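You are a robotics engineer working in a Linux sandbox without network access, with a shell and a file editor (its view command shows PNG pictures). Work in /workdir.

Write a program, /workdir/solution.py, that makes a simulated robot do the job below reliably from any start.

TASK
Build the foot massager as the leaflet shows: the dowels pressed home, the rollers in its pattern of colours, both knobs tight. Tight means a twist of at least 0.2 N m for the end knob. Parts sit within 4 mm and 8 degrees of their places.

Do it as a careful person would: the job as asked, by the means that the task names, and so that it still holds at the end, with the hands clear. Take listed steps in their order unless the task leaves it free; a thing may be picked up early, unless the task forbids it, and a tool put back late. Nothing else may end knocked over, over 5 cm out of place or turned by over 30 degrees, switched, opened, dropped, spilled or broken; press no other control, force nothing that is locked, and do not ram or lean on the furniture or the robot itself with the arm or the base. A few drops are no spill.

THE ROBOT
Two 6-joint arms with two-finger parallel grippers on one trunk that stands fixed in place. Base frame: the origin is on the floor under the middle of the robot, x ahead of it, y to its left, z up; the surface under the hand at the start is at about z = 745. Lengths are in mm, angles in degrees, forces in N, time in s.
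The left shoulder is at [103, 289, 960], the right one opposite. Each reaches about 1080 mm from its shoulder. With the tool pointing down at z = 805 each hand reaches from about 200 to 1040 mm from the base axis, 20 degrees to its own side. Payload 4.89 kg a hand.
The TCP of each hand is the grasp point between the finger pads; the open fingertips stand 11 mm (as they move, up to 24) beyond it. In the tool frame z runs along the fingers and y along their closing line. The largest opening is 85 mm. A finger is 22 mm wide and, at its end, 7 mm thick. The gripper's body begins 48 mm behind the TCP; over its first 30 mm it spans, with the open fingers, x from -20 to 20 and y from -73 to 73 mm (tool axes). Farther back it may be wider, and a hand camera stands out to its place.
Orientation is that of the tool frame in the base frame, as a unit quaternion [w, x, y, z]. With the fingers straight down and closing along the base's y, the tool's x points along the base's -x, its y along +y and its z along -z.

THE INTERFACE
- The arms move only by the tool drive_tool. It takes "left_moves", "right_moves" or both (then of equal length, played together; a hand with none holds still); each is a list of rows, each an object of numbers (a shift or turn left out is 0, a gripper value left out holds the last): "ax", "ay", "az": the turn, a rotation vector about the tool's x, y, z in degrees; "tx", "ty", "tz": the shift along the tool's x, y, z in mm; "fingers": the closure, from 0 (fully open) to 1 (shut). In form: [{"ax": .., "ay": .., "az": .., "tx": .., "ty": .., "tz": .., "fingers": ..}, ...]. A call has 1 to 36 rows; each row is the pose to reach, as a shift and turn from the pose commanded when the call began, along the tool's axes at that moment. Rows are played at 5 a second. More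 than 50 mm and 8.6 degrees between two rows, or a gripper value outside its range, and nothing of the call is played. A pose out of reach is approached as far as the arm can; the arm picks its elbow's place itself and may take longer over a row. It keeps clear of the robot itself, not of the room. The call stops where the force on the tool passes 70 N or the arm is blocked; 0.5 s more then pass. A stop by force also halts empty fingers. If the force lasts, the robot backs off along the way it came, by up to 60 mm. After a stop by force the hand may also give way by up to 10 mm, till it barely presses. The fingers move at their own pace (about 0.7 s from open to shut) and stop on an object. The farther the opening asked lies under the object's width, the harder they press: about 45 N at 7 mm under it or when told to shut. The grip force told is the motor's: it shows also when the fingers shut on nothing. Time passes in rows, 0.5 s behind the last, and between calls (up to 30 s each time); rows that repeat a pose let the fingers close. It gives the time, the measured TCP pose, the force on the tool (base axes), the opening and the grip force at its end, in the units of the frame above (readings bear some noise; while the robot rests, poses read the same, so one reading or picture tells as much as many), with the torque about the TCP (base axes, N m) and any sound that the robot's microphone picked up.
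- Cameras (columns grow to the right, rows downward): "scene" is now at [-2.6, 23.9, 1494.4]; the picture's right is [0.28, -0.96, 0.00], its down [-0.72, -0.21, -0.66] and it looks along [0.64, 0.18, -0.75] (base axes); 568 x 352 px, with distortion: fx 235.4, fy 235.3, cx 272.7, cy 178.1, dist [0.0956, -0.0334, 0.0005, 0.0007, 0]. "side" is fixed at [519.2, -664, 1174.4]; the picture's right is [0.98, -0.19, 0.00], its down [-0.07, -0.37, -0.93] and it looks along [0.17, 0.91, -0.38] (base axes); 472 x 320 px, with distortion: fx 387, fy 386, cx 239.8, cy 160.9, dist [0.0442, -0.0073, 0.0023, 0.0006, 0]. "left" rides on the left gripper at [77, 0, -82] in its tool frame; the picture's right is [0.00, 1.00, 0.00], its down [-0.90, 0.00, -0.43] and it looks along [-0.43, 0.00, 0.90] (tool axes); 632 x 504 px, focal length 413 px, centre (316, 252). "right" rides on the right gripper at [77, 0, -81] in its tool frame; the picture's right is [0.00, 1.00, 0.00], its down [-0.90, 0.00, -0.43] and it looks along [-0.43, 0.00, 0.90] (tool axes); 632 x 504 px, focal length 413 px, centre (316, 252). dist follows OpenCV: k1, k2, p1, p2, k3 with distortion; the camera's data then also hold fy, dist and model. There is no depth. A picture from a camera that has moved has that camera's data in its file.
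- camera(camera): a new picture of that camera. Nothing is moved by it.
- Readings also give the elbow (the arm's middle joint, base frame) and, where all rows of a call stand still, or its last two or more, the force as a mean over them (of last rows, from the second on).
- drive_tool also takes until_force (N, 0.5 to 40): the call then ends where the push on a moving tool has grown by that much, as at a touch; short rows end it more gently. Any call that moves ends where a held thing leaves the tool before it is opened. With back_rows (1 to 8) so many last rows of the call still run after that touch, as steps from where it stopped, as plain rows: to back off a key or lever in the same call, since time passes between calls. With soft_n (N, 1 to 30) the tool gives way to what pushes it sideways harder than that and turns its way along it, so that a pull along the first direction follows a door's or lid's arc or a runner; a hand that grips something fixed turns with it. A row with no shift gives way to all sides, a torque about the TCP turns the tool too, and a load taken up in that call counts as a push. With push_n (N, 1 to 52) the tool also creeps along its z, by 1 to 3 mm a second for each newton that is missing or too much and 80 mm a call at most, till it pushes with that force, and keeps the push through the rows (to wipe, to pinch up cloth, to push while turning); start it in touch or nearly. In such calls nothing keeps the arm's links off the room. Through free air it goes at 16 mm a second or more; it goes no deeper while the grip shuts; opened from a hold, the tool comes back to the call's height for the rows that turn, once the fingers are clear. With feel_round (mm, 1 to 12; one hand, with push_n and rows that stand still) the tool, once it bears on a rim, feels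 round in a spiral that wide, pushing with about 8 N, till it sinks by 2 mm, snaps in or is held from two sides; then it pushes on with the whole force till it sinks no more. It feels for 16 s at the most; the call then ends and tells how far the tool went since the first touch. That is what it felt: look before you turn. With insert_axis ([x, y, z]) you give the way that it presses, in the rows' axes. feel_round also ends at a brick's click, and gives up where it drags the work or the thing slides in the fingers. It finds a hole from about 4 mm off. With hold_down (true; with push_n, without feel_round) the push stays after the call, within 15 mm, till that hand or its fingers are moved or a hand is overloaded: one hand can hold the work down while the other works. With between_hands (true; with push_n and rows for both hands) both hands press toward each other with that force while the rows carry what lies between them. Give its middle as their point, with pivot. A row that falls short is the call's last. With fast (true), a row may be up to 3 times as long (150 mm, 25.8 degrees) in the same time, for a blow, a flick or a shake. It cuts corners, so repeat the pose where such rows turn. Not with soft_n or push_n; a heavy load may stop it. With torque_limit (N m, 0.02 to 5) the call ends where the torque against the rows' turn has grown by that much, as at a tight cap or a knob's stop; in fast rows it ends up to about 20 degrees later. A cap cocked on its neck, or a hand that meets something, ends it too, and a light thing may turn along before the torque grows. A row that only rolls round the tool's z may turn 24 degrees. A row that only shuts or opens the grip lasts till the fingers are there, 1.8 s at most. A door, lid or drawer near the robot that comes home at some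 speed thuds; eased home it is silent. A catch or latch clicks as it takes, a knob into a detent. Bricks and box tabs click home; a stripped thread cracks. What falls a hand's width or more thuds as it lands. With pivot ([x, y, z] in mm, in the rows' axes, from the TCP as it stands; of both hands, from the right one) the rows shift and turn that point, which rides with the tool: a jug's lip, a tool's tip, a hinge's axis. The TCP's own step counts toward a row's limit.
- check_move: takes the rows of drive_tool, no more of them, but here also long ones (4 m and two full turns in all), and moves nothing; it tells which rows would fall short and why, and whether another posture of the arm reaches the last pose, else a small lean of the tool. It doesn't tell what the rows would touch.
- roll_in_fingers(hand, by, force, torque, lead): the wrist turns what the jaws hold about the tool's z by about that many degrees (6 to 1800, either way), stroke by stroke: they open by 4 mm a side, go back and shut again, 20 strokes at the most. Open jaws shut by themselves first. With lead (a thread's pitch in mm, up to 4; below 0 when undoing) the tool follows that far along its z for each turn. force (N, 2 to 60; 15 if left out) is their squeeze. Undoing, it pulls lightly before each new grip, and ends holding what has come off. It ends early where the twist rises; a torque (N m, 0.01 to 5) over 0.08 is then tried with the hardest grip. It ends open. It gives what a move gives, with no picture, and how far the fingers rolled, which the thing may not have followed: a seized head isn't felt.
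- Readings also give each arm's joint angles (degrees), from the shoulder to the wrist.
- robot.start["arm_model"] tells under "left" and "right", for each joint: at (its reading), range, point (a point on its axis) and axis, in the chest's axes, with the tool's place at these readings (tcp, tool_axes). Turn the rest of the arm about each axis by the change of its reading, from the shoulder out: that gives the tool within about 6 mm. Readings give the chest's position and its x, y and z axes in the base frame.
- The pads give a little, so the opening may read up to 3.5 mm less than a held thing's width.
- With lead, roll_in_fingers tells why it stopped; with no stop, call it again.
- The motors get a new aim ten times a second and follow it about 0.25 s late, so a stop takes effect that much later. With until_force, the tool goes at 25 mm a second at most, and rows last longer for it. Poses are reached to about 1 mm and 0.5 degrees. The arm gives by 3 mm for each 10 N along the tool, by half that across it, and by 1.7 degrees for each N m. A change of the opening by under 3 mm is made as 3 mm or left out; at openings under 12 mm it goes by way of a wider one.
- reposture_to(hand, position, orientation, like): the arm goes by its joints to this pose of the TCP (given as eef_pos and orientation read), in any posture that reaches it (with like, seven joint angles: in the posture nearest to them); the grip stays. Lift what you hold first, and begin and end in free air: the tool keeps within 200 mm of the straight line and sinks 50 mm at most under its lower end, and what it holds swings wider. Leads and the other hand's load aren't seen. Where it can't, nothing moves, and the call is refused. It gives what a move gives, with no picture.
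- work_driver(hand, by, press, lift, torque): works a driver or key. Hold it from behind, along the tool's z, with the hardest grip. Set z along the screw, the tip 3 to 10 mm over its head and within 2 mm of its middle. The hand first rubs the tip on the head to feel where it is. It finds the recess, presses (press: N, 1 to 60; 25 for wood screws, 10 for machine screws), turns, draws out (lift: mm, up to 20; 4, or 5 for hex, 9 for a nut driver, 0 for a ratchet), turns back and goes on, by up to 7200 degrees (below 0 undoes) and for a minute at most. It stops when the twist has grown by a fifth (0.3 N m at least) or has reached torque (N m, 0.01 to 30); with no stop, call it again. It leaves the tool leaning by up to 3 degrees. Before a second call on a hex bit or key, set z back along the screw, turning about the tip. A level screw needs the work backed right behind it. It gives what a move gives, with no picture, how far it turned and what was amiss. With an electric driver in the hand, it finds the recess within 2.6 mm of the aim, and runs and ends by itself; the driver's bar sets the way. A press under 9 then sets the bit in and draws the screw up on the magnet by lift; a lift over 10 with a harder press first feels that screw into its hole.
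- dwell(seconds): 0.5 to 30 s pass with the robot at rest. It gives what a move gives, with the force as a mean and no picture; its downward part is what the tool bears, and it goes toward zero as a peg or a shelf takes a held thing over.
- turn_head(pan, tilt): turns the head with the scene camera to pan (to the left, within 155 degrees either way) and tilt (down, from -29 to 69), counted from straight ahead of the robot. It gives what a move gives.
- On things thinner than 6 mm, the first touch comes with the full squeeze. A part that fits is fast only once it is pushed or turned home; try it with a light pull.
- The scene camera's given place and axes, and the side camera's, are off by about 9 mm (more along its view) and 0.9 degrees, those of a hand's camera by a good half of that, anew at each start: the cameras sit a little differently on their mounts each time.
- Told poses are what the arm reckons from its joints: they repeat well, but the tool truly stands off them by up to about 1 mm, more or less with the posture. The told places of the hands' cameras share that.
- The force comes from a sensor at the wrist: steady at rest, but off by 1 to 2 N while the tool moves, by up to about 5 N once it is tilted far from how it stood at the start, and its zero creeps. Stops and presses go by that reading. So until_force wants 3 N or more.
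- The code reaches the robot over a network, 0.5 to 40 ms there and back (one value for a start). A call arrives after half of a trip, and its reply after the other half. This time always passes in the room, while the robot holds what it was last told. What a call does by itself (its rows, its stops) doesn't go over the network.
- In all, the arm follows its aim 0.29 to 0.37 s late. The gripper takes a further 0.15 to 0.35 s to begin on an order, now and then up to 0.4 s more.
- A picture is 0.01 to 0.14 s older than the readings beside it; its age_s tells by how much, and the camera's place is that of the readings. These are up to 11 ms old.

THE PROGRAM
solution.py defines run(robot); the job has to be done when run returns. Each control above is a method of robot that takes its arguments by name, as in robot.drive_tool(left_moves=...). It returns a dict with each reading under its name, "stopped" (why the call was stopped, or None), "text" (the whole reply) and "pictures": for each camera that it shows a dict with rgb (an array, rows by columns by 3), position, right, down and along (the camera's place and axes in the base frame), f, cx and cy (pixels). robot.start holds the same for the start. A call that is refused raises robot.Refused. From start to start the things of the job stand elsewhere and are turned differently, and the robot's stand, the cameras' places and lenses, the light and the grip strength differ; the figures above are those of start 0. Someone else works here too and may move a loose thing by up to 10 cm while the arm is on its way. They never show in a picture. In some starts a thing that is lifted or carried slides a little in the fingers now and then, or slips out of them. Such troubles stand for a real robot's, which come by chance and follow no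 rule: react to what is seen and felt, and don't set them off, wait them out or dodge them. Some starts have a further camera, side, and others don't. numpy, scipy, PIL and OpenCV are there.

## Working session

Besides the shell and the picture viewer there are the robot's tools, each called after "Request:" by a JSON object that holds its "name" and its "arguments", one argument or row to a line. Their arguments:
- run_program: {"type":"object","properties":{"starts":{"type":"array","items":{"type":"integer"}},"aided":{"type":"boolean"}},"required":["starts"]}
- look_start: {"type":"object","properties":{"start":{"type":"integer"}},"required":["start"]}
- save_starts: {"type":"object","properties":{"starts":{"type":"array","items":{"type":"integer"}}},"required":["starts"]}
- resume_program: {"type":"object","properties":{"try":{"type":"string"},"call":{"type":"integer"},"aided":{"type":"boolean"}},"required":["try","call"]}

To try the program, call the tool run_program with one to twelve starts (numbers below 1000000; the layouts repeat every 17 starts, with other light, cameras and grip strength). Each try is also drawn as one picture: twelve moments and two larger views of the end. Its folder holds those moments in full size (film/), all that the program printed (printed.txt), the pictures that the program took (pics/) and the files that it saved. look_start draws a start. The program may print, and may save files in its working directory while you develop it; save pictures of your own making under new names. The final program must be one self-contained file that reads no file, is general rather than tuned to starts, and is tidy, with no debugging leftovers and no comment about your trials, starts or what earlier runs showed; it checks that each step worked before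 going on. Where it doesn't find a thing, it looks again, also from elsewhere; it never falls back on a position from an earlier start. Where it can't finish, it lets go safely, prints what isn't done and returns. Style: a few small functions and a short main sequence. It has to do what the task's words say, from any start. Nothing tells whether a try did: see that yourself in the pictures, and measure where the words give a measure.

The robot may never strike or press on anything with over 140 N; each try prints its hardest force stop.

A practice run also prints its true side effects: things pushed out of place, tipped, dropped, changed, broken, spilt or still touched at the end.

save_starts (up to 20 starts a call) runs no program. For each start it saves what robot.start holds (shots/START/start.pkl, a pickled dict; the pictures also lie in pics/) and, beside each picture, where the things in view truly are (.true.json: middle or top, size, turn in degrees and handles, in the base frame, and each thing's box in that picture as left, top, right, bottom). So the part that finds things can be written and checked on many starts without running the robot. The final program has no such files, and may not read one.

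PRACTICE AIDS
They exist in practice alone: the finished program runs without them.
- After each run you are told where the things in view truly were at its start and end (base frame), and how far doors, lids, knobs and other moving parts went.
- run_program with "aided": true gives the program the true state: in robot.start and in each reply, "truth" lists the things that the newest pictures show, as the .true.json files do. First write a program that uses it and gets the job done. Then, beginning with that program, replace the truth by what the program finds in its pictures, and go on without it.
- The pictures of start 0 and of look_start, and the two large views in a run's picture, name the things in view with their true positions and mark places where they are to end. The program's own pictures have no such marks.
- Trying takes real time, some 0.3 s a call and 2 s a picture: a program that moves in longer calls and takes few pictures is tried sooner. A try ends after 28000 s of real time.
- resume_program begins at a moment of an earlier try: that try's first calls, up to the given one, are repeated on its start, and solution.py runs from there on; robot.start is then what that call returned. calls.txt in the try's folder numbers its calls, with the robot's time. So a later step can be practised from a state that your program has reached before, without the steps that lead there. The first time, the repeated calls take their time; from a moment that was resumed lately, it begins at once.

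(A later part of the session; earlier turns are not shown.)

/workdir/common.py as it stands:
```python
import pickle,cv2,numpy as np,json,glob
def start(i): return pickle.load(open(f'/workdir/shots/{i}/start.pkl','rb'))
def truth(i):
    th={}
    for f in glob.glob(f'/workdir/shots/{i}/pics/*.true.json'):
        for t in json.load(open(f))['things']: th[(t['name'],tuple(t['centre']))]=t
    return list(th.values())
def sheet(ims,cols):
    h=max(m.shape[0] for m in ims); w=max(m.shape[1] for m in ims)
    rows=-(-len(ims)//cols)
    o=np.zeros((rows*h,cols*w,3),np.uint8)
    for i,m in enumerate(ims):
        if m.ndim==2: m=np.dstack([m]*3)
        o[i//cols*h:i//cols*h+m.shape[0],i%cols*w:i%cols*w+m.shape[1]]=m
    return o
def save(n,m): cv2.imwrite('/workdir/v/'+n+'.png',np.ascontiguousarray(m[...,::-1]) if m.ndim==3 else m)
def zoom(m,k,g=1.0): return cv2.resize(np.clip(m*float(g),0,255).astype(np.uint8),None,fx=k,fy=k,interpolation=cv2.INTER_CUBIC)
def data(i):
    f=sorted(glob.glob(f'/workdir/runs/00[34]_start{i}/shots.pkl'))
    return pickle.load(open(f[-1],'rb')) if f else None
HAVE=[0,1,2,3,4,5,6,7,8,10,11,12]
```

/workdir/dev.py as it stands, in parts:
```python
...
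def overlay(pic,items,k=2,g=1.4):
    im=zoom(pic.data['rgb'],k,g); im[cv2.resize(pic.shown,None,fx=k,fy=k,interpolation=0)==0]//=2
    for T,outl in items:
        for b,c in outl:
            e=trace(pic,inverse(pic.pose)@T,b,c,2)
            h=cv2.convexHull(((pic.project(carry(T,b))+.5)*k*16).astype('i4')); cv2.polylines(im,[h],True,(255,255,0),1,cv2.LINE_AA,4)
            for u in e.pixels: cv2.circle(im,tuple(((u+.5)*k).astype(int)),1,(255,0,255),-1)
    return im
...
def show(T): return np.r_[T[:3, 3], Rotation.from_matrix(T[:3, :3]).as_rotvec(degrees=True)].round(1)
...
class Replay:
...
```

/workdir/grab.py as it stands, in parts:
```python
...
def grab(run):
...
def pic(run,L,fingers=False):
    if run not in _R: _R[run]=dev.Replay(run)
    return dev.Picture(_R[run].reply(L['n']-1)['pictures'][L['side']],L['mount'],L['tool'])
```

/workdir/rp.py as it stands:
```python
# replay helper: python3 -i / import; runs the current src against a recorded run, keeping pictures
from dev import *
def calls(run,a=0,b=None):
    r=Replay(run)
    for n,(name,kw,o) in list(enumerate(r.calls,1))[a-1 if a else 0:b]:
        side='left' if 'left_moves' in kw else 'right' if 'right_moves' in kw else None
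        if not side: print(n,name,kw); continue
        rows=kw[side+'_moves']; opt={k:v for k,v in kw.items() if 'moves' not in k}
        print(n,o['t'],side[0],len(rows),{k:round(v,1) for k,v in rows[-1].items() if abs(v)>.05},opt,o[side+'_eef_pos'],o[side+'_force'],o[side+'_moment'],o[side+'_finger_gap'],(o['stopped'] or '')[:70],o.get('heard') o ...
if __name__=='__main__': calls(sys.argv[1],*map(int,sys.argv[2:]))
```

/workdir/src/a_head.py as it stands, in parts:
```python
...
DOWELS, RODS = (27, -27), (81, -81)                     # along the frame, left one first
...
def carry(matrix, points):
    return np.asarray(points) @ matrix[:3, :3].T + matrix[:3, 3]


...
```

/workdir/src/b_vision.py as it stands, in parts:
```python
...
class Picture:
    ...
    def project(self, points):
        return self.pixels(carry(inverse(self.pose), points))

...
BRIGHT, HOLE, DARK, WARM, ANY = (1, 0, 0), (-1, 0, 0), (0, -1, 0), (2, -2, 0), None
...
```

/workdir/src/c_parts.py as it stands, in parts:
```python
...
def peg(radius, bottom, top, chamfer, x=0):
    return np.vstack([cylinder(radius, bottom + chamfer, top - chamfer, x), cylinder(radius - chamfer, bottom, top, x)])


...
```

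```bash
cd /workdir; python3 rp.py 016_start16 100 106 | cut -c1-260; python3 rp.py 016_start16 132 139 | cut -c1-260; python3 - <<'E'
from dev import *
r=Replay('016_start16')
for n in (101,102,103,104,134,135,136,137,138):
    name,kw,o=r.calls[n-1]
    print(n,name,o.get('text','')[:900].replace('\n',' | '));print()
E
```

```text
100 camera {'camera': 'right'}
101 154.8 r 5 {'tx': 44.9, 'ty': 143.5, 'tz': 0.1, 'ax': 0.1, 'ay': 0.3, 'az': -3.8} {} [402.5, 213.7, 985.0] [-0.2, 0.3, 0.1] [-0.02, -0.06, 0.01] 55.2  
102 155.7 r 2 {'tx': 3.4, 'ty': 12.3, 'ax': -0.1, 'ay': -0.3, 'az': -0.5, 'fingers': 0.4} {} [402.8, 213.5, 985.0] [-0.3, 0.1, -0.1] [0.0, -0.08, 0.01] 55.2  
103 156.6 r 2 {'tx': 3.5, 'ty': 12.6, 'ay': -0.3, 'az': -0.5, 'fingers': 0.4} {} [402.8, 213.5, 985.0] [-0.2, 0.3, -0.4] [-0.02, -0.07, 0.01] 55.2  
104 157.5 r 2 {'tx': 3.5, 'ty': 12.6, 'ay': -0.3, 'az': -0.5, 'fingers': 0.4} {} [402.8, 213.5, 985.0] [-0.5, 0.0, 0.0] [0.01, -0.11, 0.01] 55.2  
105 158.8 r 2 {'fingers': 0.2} {} [402.8, 213.6, 985.0] [-0.3, 0.2, -0.3] [0.0, -0.09, 0.01] 67.2  
106 163.9 r 22 {'tx': 598.3, 'ty': -539.1, 'tz': -112.3, 'ax': -0.2, 'ay': -0.2, 'az': 74.5} {} [356.7, -590.0, 1100.2] [0.0, -0.2, 0.1] [0.02, 0.0, 0.02] 67.2  
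132 195.1 r 10 {'tx': -19.2, 'ty': 335.6, 'tz': 96.1, 'ax': 0.1, 'ay': -0.1} {} [517.5, 85.4, 984.2] [0.3, 0.0, -0.6] [0.02, -0.02, 0.0] 85.2  
133 camera {'camera': 'right'}
134 198.0 r 6 {'tx': 57.9, 'ty': 175.2, 'tz': -1.6, 'ax': -0.3, 'az': -20.3} {} [392.0, 220.2, 984.7] [0.4, 0.4, -0.9] [-0.07, 0.01, 0.0] 55.2  
135 199.4 r 4 {'tx': -0.2, 'ty': 0.5, 'tz': 117.1, 'ax': -0.1, 'ay': -0.1} {} [391.5, 220.6, 867.6] [0.0, 0.4, 0.2] [-0.08, -0.03, 0.04] 55.2  
136 camera {'camera': 'right'}
137 204.0 r 4 {'tx': -1.5, 'ty': -0.6, 'tz': 90.0, 'ax': 0.3, 'ay': 0.1} {'until_force': 6} [393.1, 221.7, 778.1] [-0.1, 0.1, -0.6] [0.0, -0.05, 0.03] 55.2  
138 206.1 r 2 {'fingers': 1.0} {} [393.1, 221.7, 778.1] [0.1, -0.2, -0.6] [0.03, -0.04, 0.02] 0.0  
139 207.4 r 2 {'fingers': 0.9} {} [393.1, 221.7, 778.1] [0.1, -0.4, -0.6] [0.06, -0.04, 0.02] 12.0  
101 drive_tool t: 154.8 | left_eef_pos: [379.6, 304.1, 1100.6] | left_orientation: [-0.001, 0.174, 0.985, -0.001] | left_force: [-0.2, 0.3, -0.1] | left_moment: [-0.06, -0.02, 0.01] | left_finger_gap: 85.2 | left_grasp_force: 0.2 | left_joint angles: [-3.4, -24.9, 0.0, 115.3, 90.2, 89.9, -23.4] | left_elbow: [-118.2, 403.0, 1345.0] | right_eef_pos: [402.5, 213.7, 985.0] | right_orientation: [-0.002, -0.379, 0.926, -0.002] | right_force: [-0.2, 0.3, 0.1] | right_moment: [-0.02, -0.06, 0.01] | right_finger_gap: 55.2 | right_grasp_force: 0.0 | right_joint angles: [50.9, 32.4, 0.0, 71.0, 103.2, 90.1, 6.4] | right_elbow: [197.9, -238.9, 1319.2] | right hand out of reach, approached as far as the arm can: row 4 (row 4: the arm would meet the other arm; short by 13.0 mm and 0.0 degrees) | right joints allow a turn about the tool's z of: [170.0, -180.0] | chest position: [-0.1, 0.2, 960.0] | chest axes: [[1.0, 0.0, 0.0], [0.0, 1.0, 0.0], [0.0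, 0.0, 

102 drive_tool t: 155.7 | left_eef_pos: [379.7, 304.0, 1100.6] | left_orientation: [-0.001, 0.174, 0.985, -0.001] | left_force: [0.0, 0.2, -0.1] | left_moment: [-0.05, 0.0, 0.01] | left_finger_gap: 85.2 | left_grasp_force: 0.0 | left_joint angles: [-3.4, -24.9, 0.0, 115.3, 90.2, 89.9, -23.4] | left_elbow: [-118.2, 403.0, 1345.0] | right_eef_pos: [402.8, 213.5, 985.0] | right_orientation: [-0.002, -0.379, 0.926, -0.001] | right_force: [-0.3, 0.1, -0.1] | right_moment: [0.0, -0.08, 0.01] | right_finger_gap: 55.2 | right_grasp_force: 0.0 | right_joint angles: [50.9, 32.4, 0.0, 71.0, 103.2, 90.0, 6.3] | right_elbow: [197.9, -238.9, 1319.2] | right hand out of reach, approached as far as the arm can: row 1 (row 1: the arm would meet the other arm; short by 13.0 mm and 1.0 degrees) | right joints allow a turn about the tool's z of: [170.0, -180.0] | chest position: [-0.0, 0.2, 960.0] | chest axes: [[1.0, 0.0, 0.0], [0.0, 1.0, 0.0], [0.0, 0.0, 1.0]

103 drive_tool t: 156.6 | left_eef_pos: [379.7, 304.0, 1100.6] | left_orientation: [-0.001, 0.174, 0.985, -0.001] | left_force: [-0.2, 0.4, -0.2] | left_moment: [-0.08, -0.02, 0.01] | left_finger_gap: 85.2 | left_grasp_force: 0.1 | left_joint angles: [-3.4, -24.9, 0.0, 115.3, 90.2, 89.9, -23.4] | left_elbow: [-118.2, 403.0, 1345.0] | right_eef_pos: [402.8, 213.5, 985.0] | right_orientation: [-0.002, -0.379, 0.926, -0.001] | right_force: [-0.2, 0.3, -0.4] | right_moment: [-0.02, -0.07, 0.01] | right_finger_gap: 55.2 | right_grasp_force: 0.2 | right_joint angles: [50.9, 32.4, 0.0, 71.0, 103.2, 90.0, 6.3] | right_elbow: [197.9, -238.9, 1319.2] | right hand out of reach, approached as far as the arm can: row 1 (row 1: the arm would meet the other arm; short by 13.0 mm and 1.0 degrees) | right joints allow a turn about the tool's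 z of: [170.0, -180.0] | chest position: [-0.0, 0.2, 960.0] | chest axes: [[1.0, 0.0, 0.0], [0.0, 1.0, 0.0], [0.0, 0.0,

104 drive_tool t: 157.5 | left_eef_pos: [379.7, 304.0, 1100.6] | left_orientation: [-0.001, 0.174, 0.985, -0.001] | left_force: [0.0, 0.3, -0.3] | left_moment: [-0.06, 0.01, 0.02] | left_finger_gap: 85.2 | left_grasp_force: 0.1 | left_joint angles: [-3.4, -24.9, 0.0, 115.3, 90.2, 89.9, -23.4] | left_elbow: [-118.2, 403.0, 1345.0] | right_eef_pos: [402.8, 213.5, 985.0] | right_orientation: [-0.002, -0.379, 0.926, -0.001] | right_force: [-0.5, 0.0, 0.0] | right_moment: [0.01, -0.11, 0.01] | right_finger_gap: 55.2 | right_grasp_force: 0.1 | right_joint angles: [50.9, 32.4, 0.0, 71.0, 103.2, 90.0, 6.3] | right_elbow: [197.9, -238.9, 1319.2] | right hand out of reach, approached as far as the arm can: row 1 (row 1: the arm would meet the other arm; short by 13.0 mm and 1.0 degrees) | right joints allow a turn about the tool's z of: [170.0, -180.0] | chest position: [-0.0, 0.2, 960.0] | chest axes: [[1.0, 0.0, 0.0], [0.0, 1.0, 0.0], [0.0, 0.0, 1.0

134 drive_tool t: 198.0 | left_eef_pos: [395.0, 361.4, 1099.9] | left_orientation: [0.001, 0.088, 0.996, 0.001] | left_force: [-0.2, 0.0, 0.1] | left_moment: [0.0, -0.04, 0.02] | left_finger_gap: 85.2 | left_grasp_force: 0.1 | left_joint angles: [-13.2, -25.0, 0.0, 115.5, 90.6, 90.1, -23.4] | left_elbow: [-113.0, 372.0, 1345.0] | right_eef_pos: [392.0, 220.2, 984.7] | right_orientation: [-0.001, -0.383, 0.924, -0.001] | right_force: [0.4, 0.4, -0.9] | right_moment: [-0.07, 0.01, 0.0] | right_finger_gap: 55.2 | right_grasp_force: 0.0 | right_joint angles: [51.9, 32.5, 0.0, 71.0, 103.3, 90.1, 6.8] | right_elbow: [194.8, -236.1, 1319.1] | right joints allow a turn about the tool's z of: [160.0, -180.0] | chest position: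 [-0.0, 0.2, 960.0] | chest axes: [[1.0, 0.0, 0.0], [0.0, 1.0, 0.0], [0.0, 0.0, 1.0]] | head pan, tilt: [3.6, 52.9]

135 drive_tool t: 199.4 | left_eef_pos: [395.0, 361.3, 1099.9] | left_orientation: [0.001, 0.088, 0.996, 0.001] | left_force: [-0.1, 0.0, 0.1] | left_moment: [0.01, -0.02, 0.02] | left_finger_gap: 85.2 | left_grasp_force: 0.0 | left_joint angles: [-13.2, -25.0, 0.0, 115.5, 90.6, 90.1, -23.4] | left_elbow: [-113.0, 372.0, 1345.0] | right_eef_pos: [391.5, 220.6, 867.6] | right_orientation: [0.0, -0.383, 0.924, 0.003] | right_force: [0.0, 0.4, 0.2] | right_moment: [-0.08, -0.03, 0.04] | right_finger_gap: 55.2 | right_grasp_force: 0.0 | right_joint angles: [51.8, 38.1, 0.0, 80.1, 118.4, 89.7, 6.7] | right_elbow: [215.9, -210.3, 1295.0] | right joints allow a turn about the tool's z of: [160.0, -180.0] | chest position: [-0.0, 0.2, 960.0] | chest axes: [[1.0, 0.0, 0.0], [0.0, 1.0, 0.0], [0.0, 0.0, 1.0]] | head pan, tilt: [3.6, 52.9]

136 camera taken

137 drive_tool t: 204.0 | left_eef_pos: [395.0, 361.3, 1099.9] | left_orientation: [0.001, 0.088, 0.996, 0.001] | left_force: [-0.1, 0.0, -0.1] | left_moment: [-0.01, -0.02, 0.03] | left_finger_gap: 85.2 | left_grasp_force: 0.0 | left_joint angles: [-13.2, -25.0, 0.0, 115.5, 90.6, 90.1, -23.4] | left_elbow: [-113.0, 372.0, 1345.0] | right_eef_pos: [393.1, 221.7, 778.1] | right_orientation: [-0.001, -0.383, 0.924, -0.002] | right_force: [-0.1, 0.1, -0.6] | right_moment: [0.0, -0.05, 0.03] | right_finger_gap: 55.2 | right_grasp_force: 0.0 | right_joint angles: [51.9, 45.1, 0.0, 82.6, 127.5, 90.1, 6.8] | right_elbow: [240.0, -179.1, 1260.1] | right joints allow a turn about the tool's z of: [160.0, -180.0] | chest position: [-0.0, 0.2, 960.0] | chest axes: [[1.0, 0.0, 0.0], [0.0, 1.0, 0.0], [0.0, 0.0, 1.0]] | head pan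, tilt: [3.6, 52.9]

138 drive_tool t: 206.1 | left_eef_pos: [395.0, 361.3, 1099.9] | left_orientation: [0.001, 0.088, 0.996, 0.001] | left_force: [-0.2, 0.0, -0.1] | left_mean force: [-0.21, 0.07, 0.01] | left_moment: [0.01, -0.04, 0.03] | left_finger_gap: 85.2 | left_grasp_force: 0.1 | left_joint angles: [-13.2, -25.0, 0.0, 115.5, 90.6, 90.1, -23.4] | left_elbow: [-113.0, 372.0, 1345.0] | right_eef_pos: [393.1, 221.7, 778.1] | right_orientation: [-0.001, -0.383, 0.924, -0.002] | right_force: [0.1, -0.2, -0.6] | right_mean force: [-0.07, -0.12, -0.51] | right_moment: [0.03, -0.04, 0.02] | right_finger_gap: 0.0 | right_grasp_force: 31.4 | right_joint angles: [51.9, 45.1, 0.0, 82.6, 127.5, 90.1, 6.8] | right_elbow: [240.0, -179.1, 1260.1] | right joints allow a turn about the tool's z of: [160.0, -180.0] | chest position: [-0.0, 0.2, 960.0] | chest axes: [[1.0, 0.0, 0.0], [0.0, 1.0, 0.0], [0.0, 0.0, 1.0]] | head pan, tilt: [3.6, 52.9]
```

View /workdir/runs/016_start16/film.png

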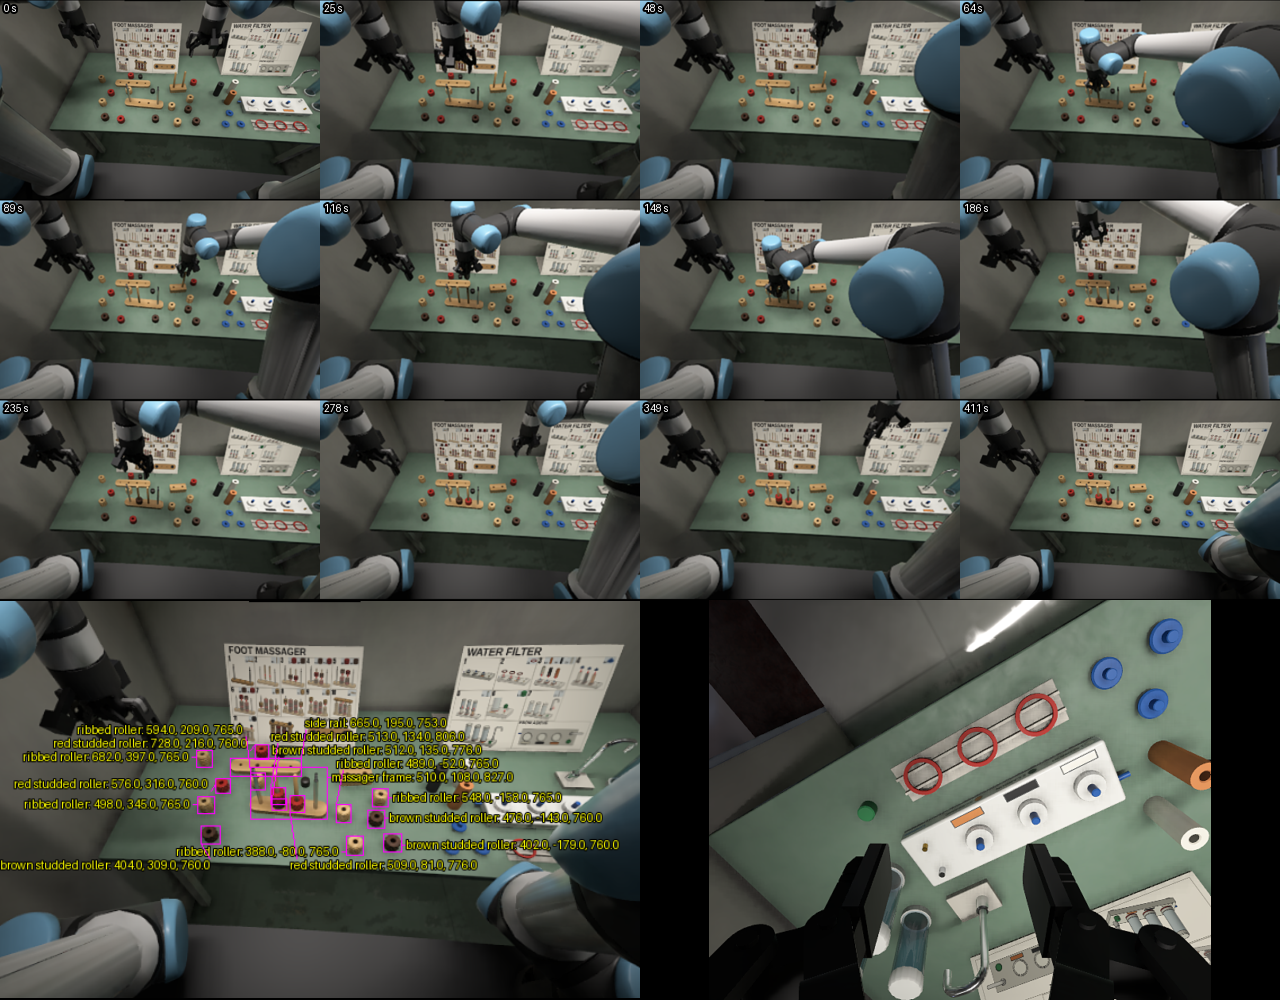

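```bash
cd /workdir; cat t13m.py; for s in 1 9 12; do echo == $s; grep "  frame" runs/016_start$s/log.txt | sed 's/.*frame \([0-9.]*\).*truth/\1/' | tr '\n' ' ' | cut -c1-1500; echo; done
cat > t20.py <<'E'
from dev import *
from grab import grab,pic
from t13m import masked
ims=[]
for run in ('016_start9','016_start12','016_start1'):
    Ls=grab(run)
    i=[k for k,L in enumerate(Ls) if L['held']=='rail'][0]
    for L in (Ls[i-2],Ls[i]):
        p=pic(run,L); ims.append(zoom(p.data['rgb'],1,1.3)); print(run,L['n'],L['fn'],L['side'])
save('a',sheet(ims,2))
E
time python3 t20.py
```

```text
from dev import *
def masked(p,L):
    tip,half,margin=fingertip(L['gap']),L['gap']/2,1.5
    return p.without(carry(p.tool,box((-11-margin,11+margin),(side*(half-margin),side*(half+w+margin)),(tip-back+margin,tip-60))) for side in (1,-1) for w,back in ((8,0),(14,6),(34,33),(45,55)))
== 1
0.96 [-0.2  0.6  0.4] 0.93 [-0.5  0.4  0.4] 0.89 [-0.6  0.4  0.4] 0.89 [-0.3  0.5  0.4] 0.84 [-0.5  0.3  0.4] 0.82 [-0.5  0.6  0.4] 0.82 [-0.6  0.3  0.4] 0.86 [-0.9  0.3  0.4] 0.84 [-0.6  0.2  0.5] 0.89 [-0.3  0.4  0.5] 0.81 [-0.6  0.1  0.4] 0.82 [-0.8  0.1  0.4] 0.79 [-0.6  0.3  0.5] 0.79 [0.1 0.3 0.4] 0.87 [-0.5 -0.1  0.4] 0.84 [-1.3 -0.8  0.4] 0.79 [-0.6  0.3  0.4] 0.7 [0.4 1.  0.5] 0.84 [-0.8  0.1  0.4] 0.75 [-2.  -0.6  0.6] 0.75 [-0.7  0.3  0.4] 0.91 [-0.8  0.1  0.3] 0.78 [-0.7  0.1  0.4] 0.76 [-0.2  0.2  0.1] 0.78 [-0.4  0.5  0.5] 0.68 [-1.3 -0.6  0.5] 0.72 [-0.9 -0.   0.4] 0.76 [-1.6 -0.3  0.4] 0.78 [-0.9  0.1  0.5] 0.66 [-0.8 -0.   0.2] 0.84 [-1.2  0.9 -0.2] 0.75 [-1.1 -0.5  0.2] 0.8 [-1.4 -0.5  0.4] 0.68 [-2.6 -0.5  0.1] 0.97 [-0.7 -0.4  0.1] 0.73 [-1.5  0.8 -0.1] 0.87 [ 0.7 -0.3  0.3] 0.88 [ 0.5 -0.1  0.5] 0.81 [1.5 0.8 0.2] 

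== 9
0.97 [-1.9 -0.6 -0.3] 0.9 [-1.9  0.1 -0.3] 0.88 [-1.9 -0.1 -0.4] 0.84 [-2.1  0.2 -0.4] 0.81 [-1.7  0.4 -0.3] 0.83 [-1.5  0.5 -0.4] 0.88 [-1.6  0.3 -0.4] 0.85 [-2.1  0.3 -0.3] 0.89 [-1.6 -0.1 -0.4] 0.89 [-1.2  0.3 -0.4] 0.81 [-1.6  0.3 -0.3] 0.77 [-1.7  0.1 -0.3] 0.74 [-1.7  0.2 -0.3] 0.77 [-1.  -1.3 -0.3] 0.8 [-1.1 -1.5 -0.3] 0.87 [-1.4 -1.2 -0.3] 0.86 [-1.4 -1.1 -0.2] 0.79 [-1.4 -0.9 -0.2] 0.81 [-1.2 -1.6 -0.3] 0.84 [-1.7 -0.8 -0.2] 0.87 [-1.3 -1.1 -0.2] 0.73 [-0.9 -1.4 -0.4] 0.75 [-1.  -1.5 -0.3] 0.83 [-1.2 -1.8 -0.4] 0.83 [-1.2 -1.2 -0.6] 0.79 [-1.6 -1.6 -0.5] 0.8 [-1.1 -1.4 -0.3] 0.72 [-2.2 -0.5 -0.4] 0.86 [-1.3 -0.1  0.5] 0.73 [-0.6 -0.3  0.8] 0.79 [-1.4 -1.3 -0. ] 0.73 [-1.8 -1.7  0. ] 0.77 [-0.7 -1.5 -0.7] 0.61 [-2.9 -1.4  2.3] 

== 12
0.9 [-2.3 -2.2  0.2] 0.92 [-1.4 -0.5  0.3] 0.9 [-1.1  0.   0.4] 0.98 [-1.4 -1.1  0.3] 0.86 [-0.8 -1.7  0.1] 0.84 [-1.2 -1.   0.1] 0.88 [-1.2 -1.3  0.1] 0.8 [-1.3 -1.1  0.1] 0.82 [-1.1 -1.5  0.2] 0.81 [-1.5 -1.6  0.2] 0.84 [-0.6 -0.4  0.2] 0.88 [-1.  -1.3  0.1] 0.85 [-0.8 -0.3  0.3] 0.83 [-1.1 -0.3  0.1] 0.87 [-1.1 -0.1  0. ] 0.86 [-1.1 -0.8  0.1] 0.87 [-1.   0.1  0.1] 0.7 [-0.9 -0.2  0.1] 0.77 [-1.1 -0.5  0. ] 0.8 [-2.  -0.6  0.6] 0.78 [-1.3 -1.4  0.2] 0.74 [-0.8 -2.8 -0. ] 0.81 [-0.9 -1.3  0.4] 0.71 [-2.3 -1.4 -0.2] 0.7 [-1.9 -1.7  0.5] 0.86 [-1.8 -1.4  0.4] 0.84 [-1.1 -1.4  0.8] 0.76 [-1.5 -1.   0.1] 0.75 [-1.4 -0.4  0.5] 0.66 [-1.3 -2.2  0.1] 0.73 [-1.  -1.7 -0.2] 0.69 [-1.6  0.5 -0.3] 0.77 [-1.5 -1.1  0.3] 0.77 [-1.  -1.4  0. ] 0.85 [-1.  -1.  -0.1] 0.72 [-2.4 -3.2  1.7] 

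Not done: rail, knob, knob
016_start9 335 view left
016_start9 344 aim left
Not done: rail, knob, knob
016_start12 373 view right
016_start12 383 aim left
016_start1 338 view right
016_start1 347 aim right
real	0m49.152s
user	0m48.583s
sys	0m0.751s
```

View /workdir/v/a.png

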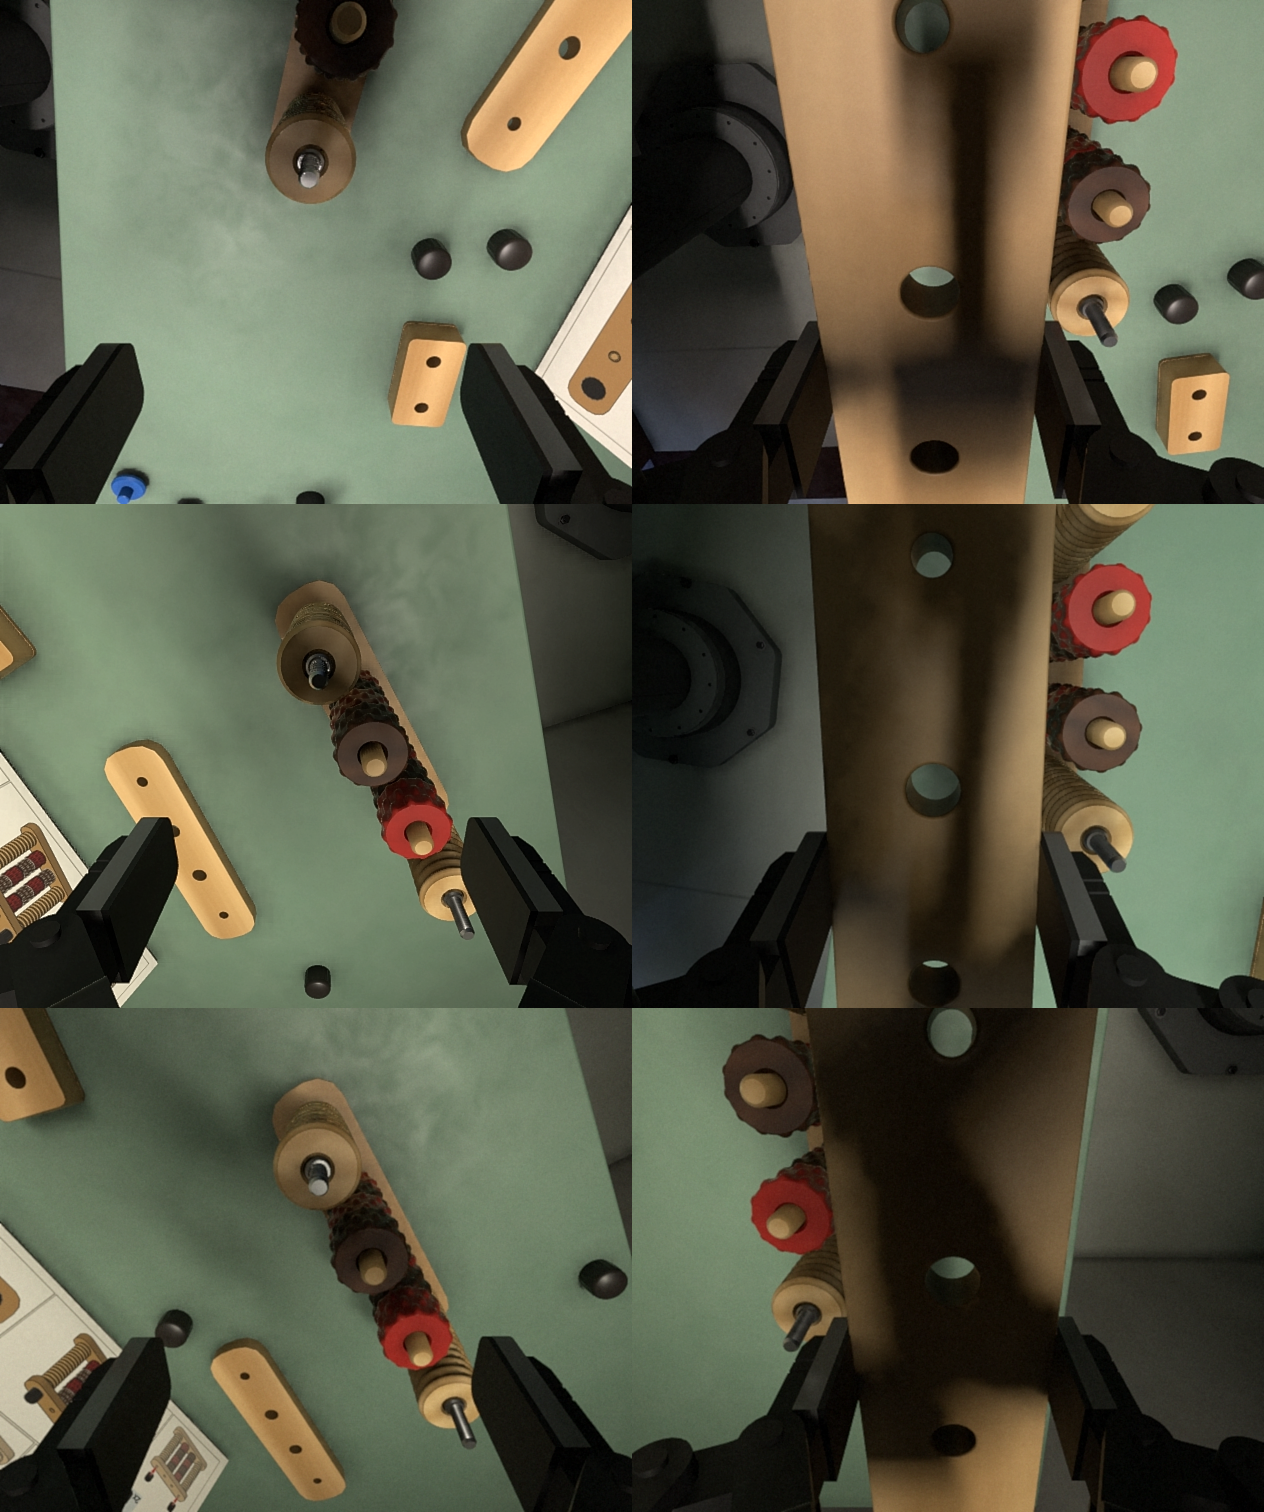

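```bash
cd /workdir; cat > t21.py <<'E'
from dev import *
from grab import grab,pic
from t13m import masked
ims=[]
for run in ('016_start9','016_start12','016_start1'):
    Ls=grab(run)
    i=[k for k,L in enumerate(Ls) if L['held']=='rail'][0]
    L=Ls[i]; p=pic(run,L)
    tr={t['name']:t for t in L['truth']}
    for t in L['truth']:
        if 'frame' in t['name'] or 'dowel' in t['name']: print(run,{k:v for k,v in t.items() if k!='box'})
    F0=L['frame']; F1=Ls[i+1]['frame']
    print(show(F0),show(F1))
    for F in (F0,F1):
        out=[(peg(4,135,164,1,x),ANY) for x in RODS]+[(peg(6,135,150,1.5,x),ANY) for x in DOWELS]
        im=overlay(p,[(F,out)],k=3,g=1.5)
        u=p.project(carry(F0,[[0,0,150]]))[0]*3
        x0=int(np.clip(u[0]-200,0,632*3-400)); ims.append(im[:1150,x0:x0+330])
save('a',sheet(ims,6))
E
python3 t21.py
```

```text
016_start9 {'name': 'massager frame', 'centre': [619.0, 180.0, 827.0], 'size': [226.0, 54.0, 164.0], 'yaw': -92.0, 'tilt': 0, 'foot_top_z': [745.0, 909.0]}
[618.3 178.5 744.9   0.    0.   87.3] [616.1 178.6 745.5   0.    0.   90.3]
016_start12 {'name': 'massager frame', 'centre': [715.0, 129.0, 827.0], 'size': [226.0, 54.0, 164.0], 'yaw': 100.0, 'tilt': 0, 'foot_top_z': [745.0, 909.0]}
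[714.  128.  743.2   0.    0.   99.9] [712.6 125.8 744.4   0.    0.  101.7]
016_start1 {'name': 'massager frame', 'centre': [673.0, -333.0, 827.0], 'size': [226.0, 54.0, 164.0], 'yaw': -135.0, 'tilt': 0, 'foot_top_z': [745.0, 909.0]}
[ 671.6 -333.5  744.1    0.     0.    45.4] [ 670.4 -333.5  745.5    0.     0.    45.1]
```

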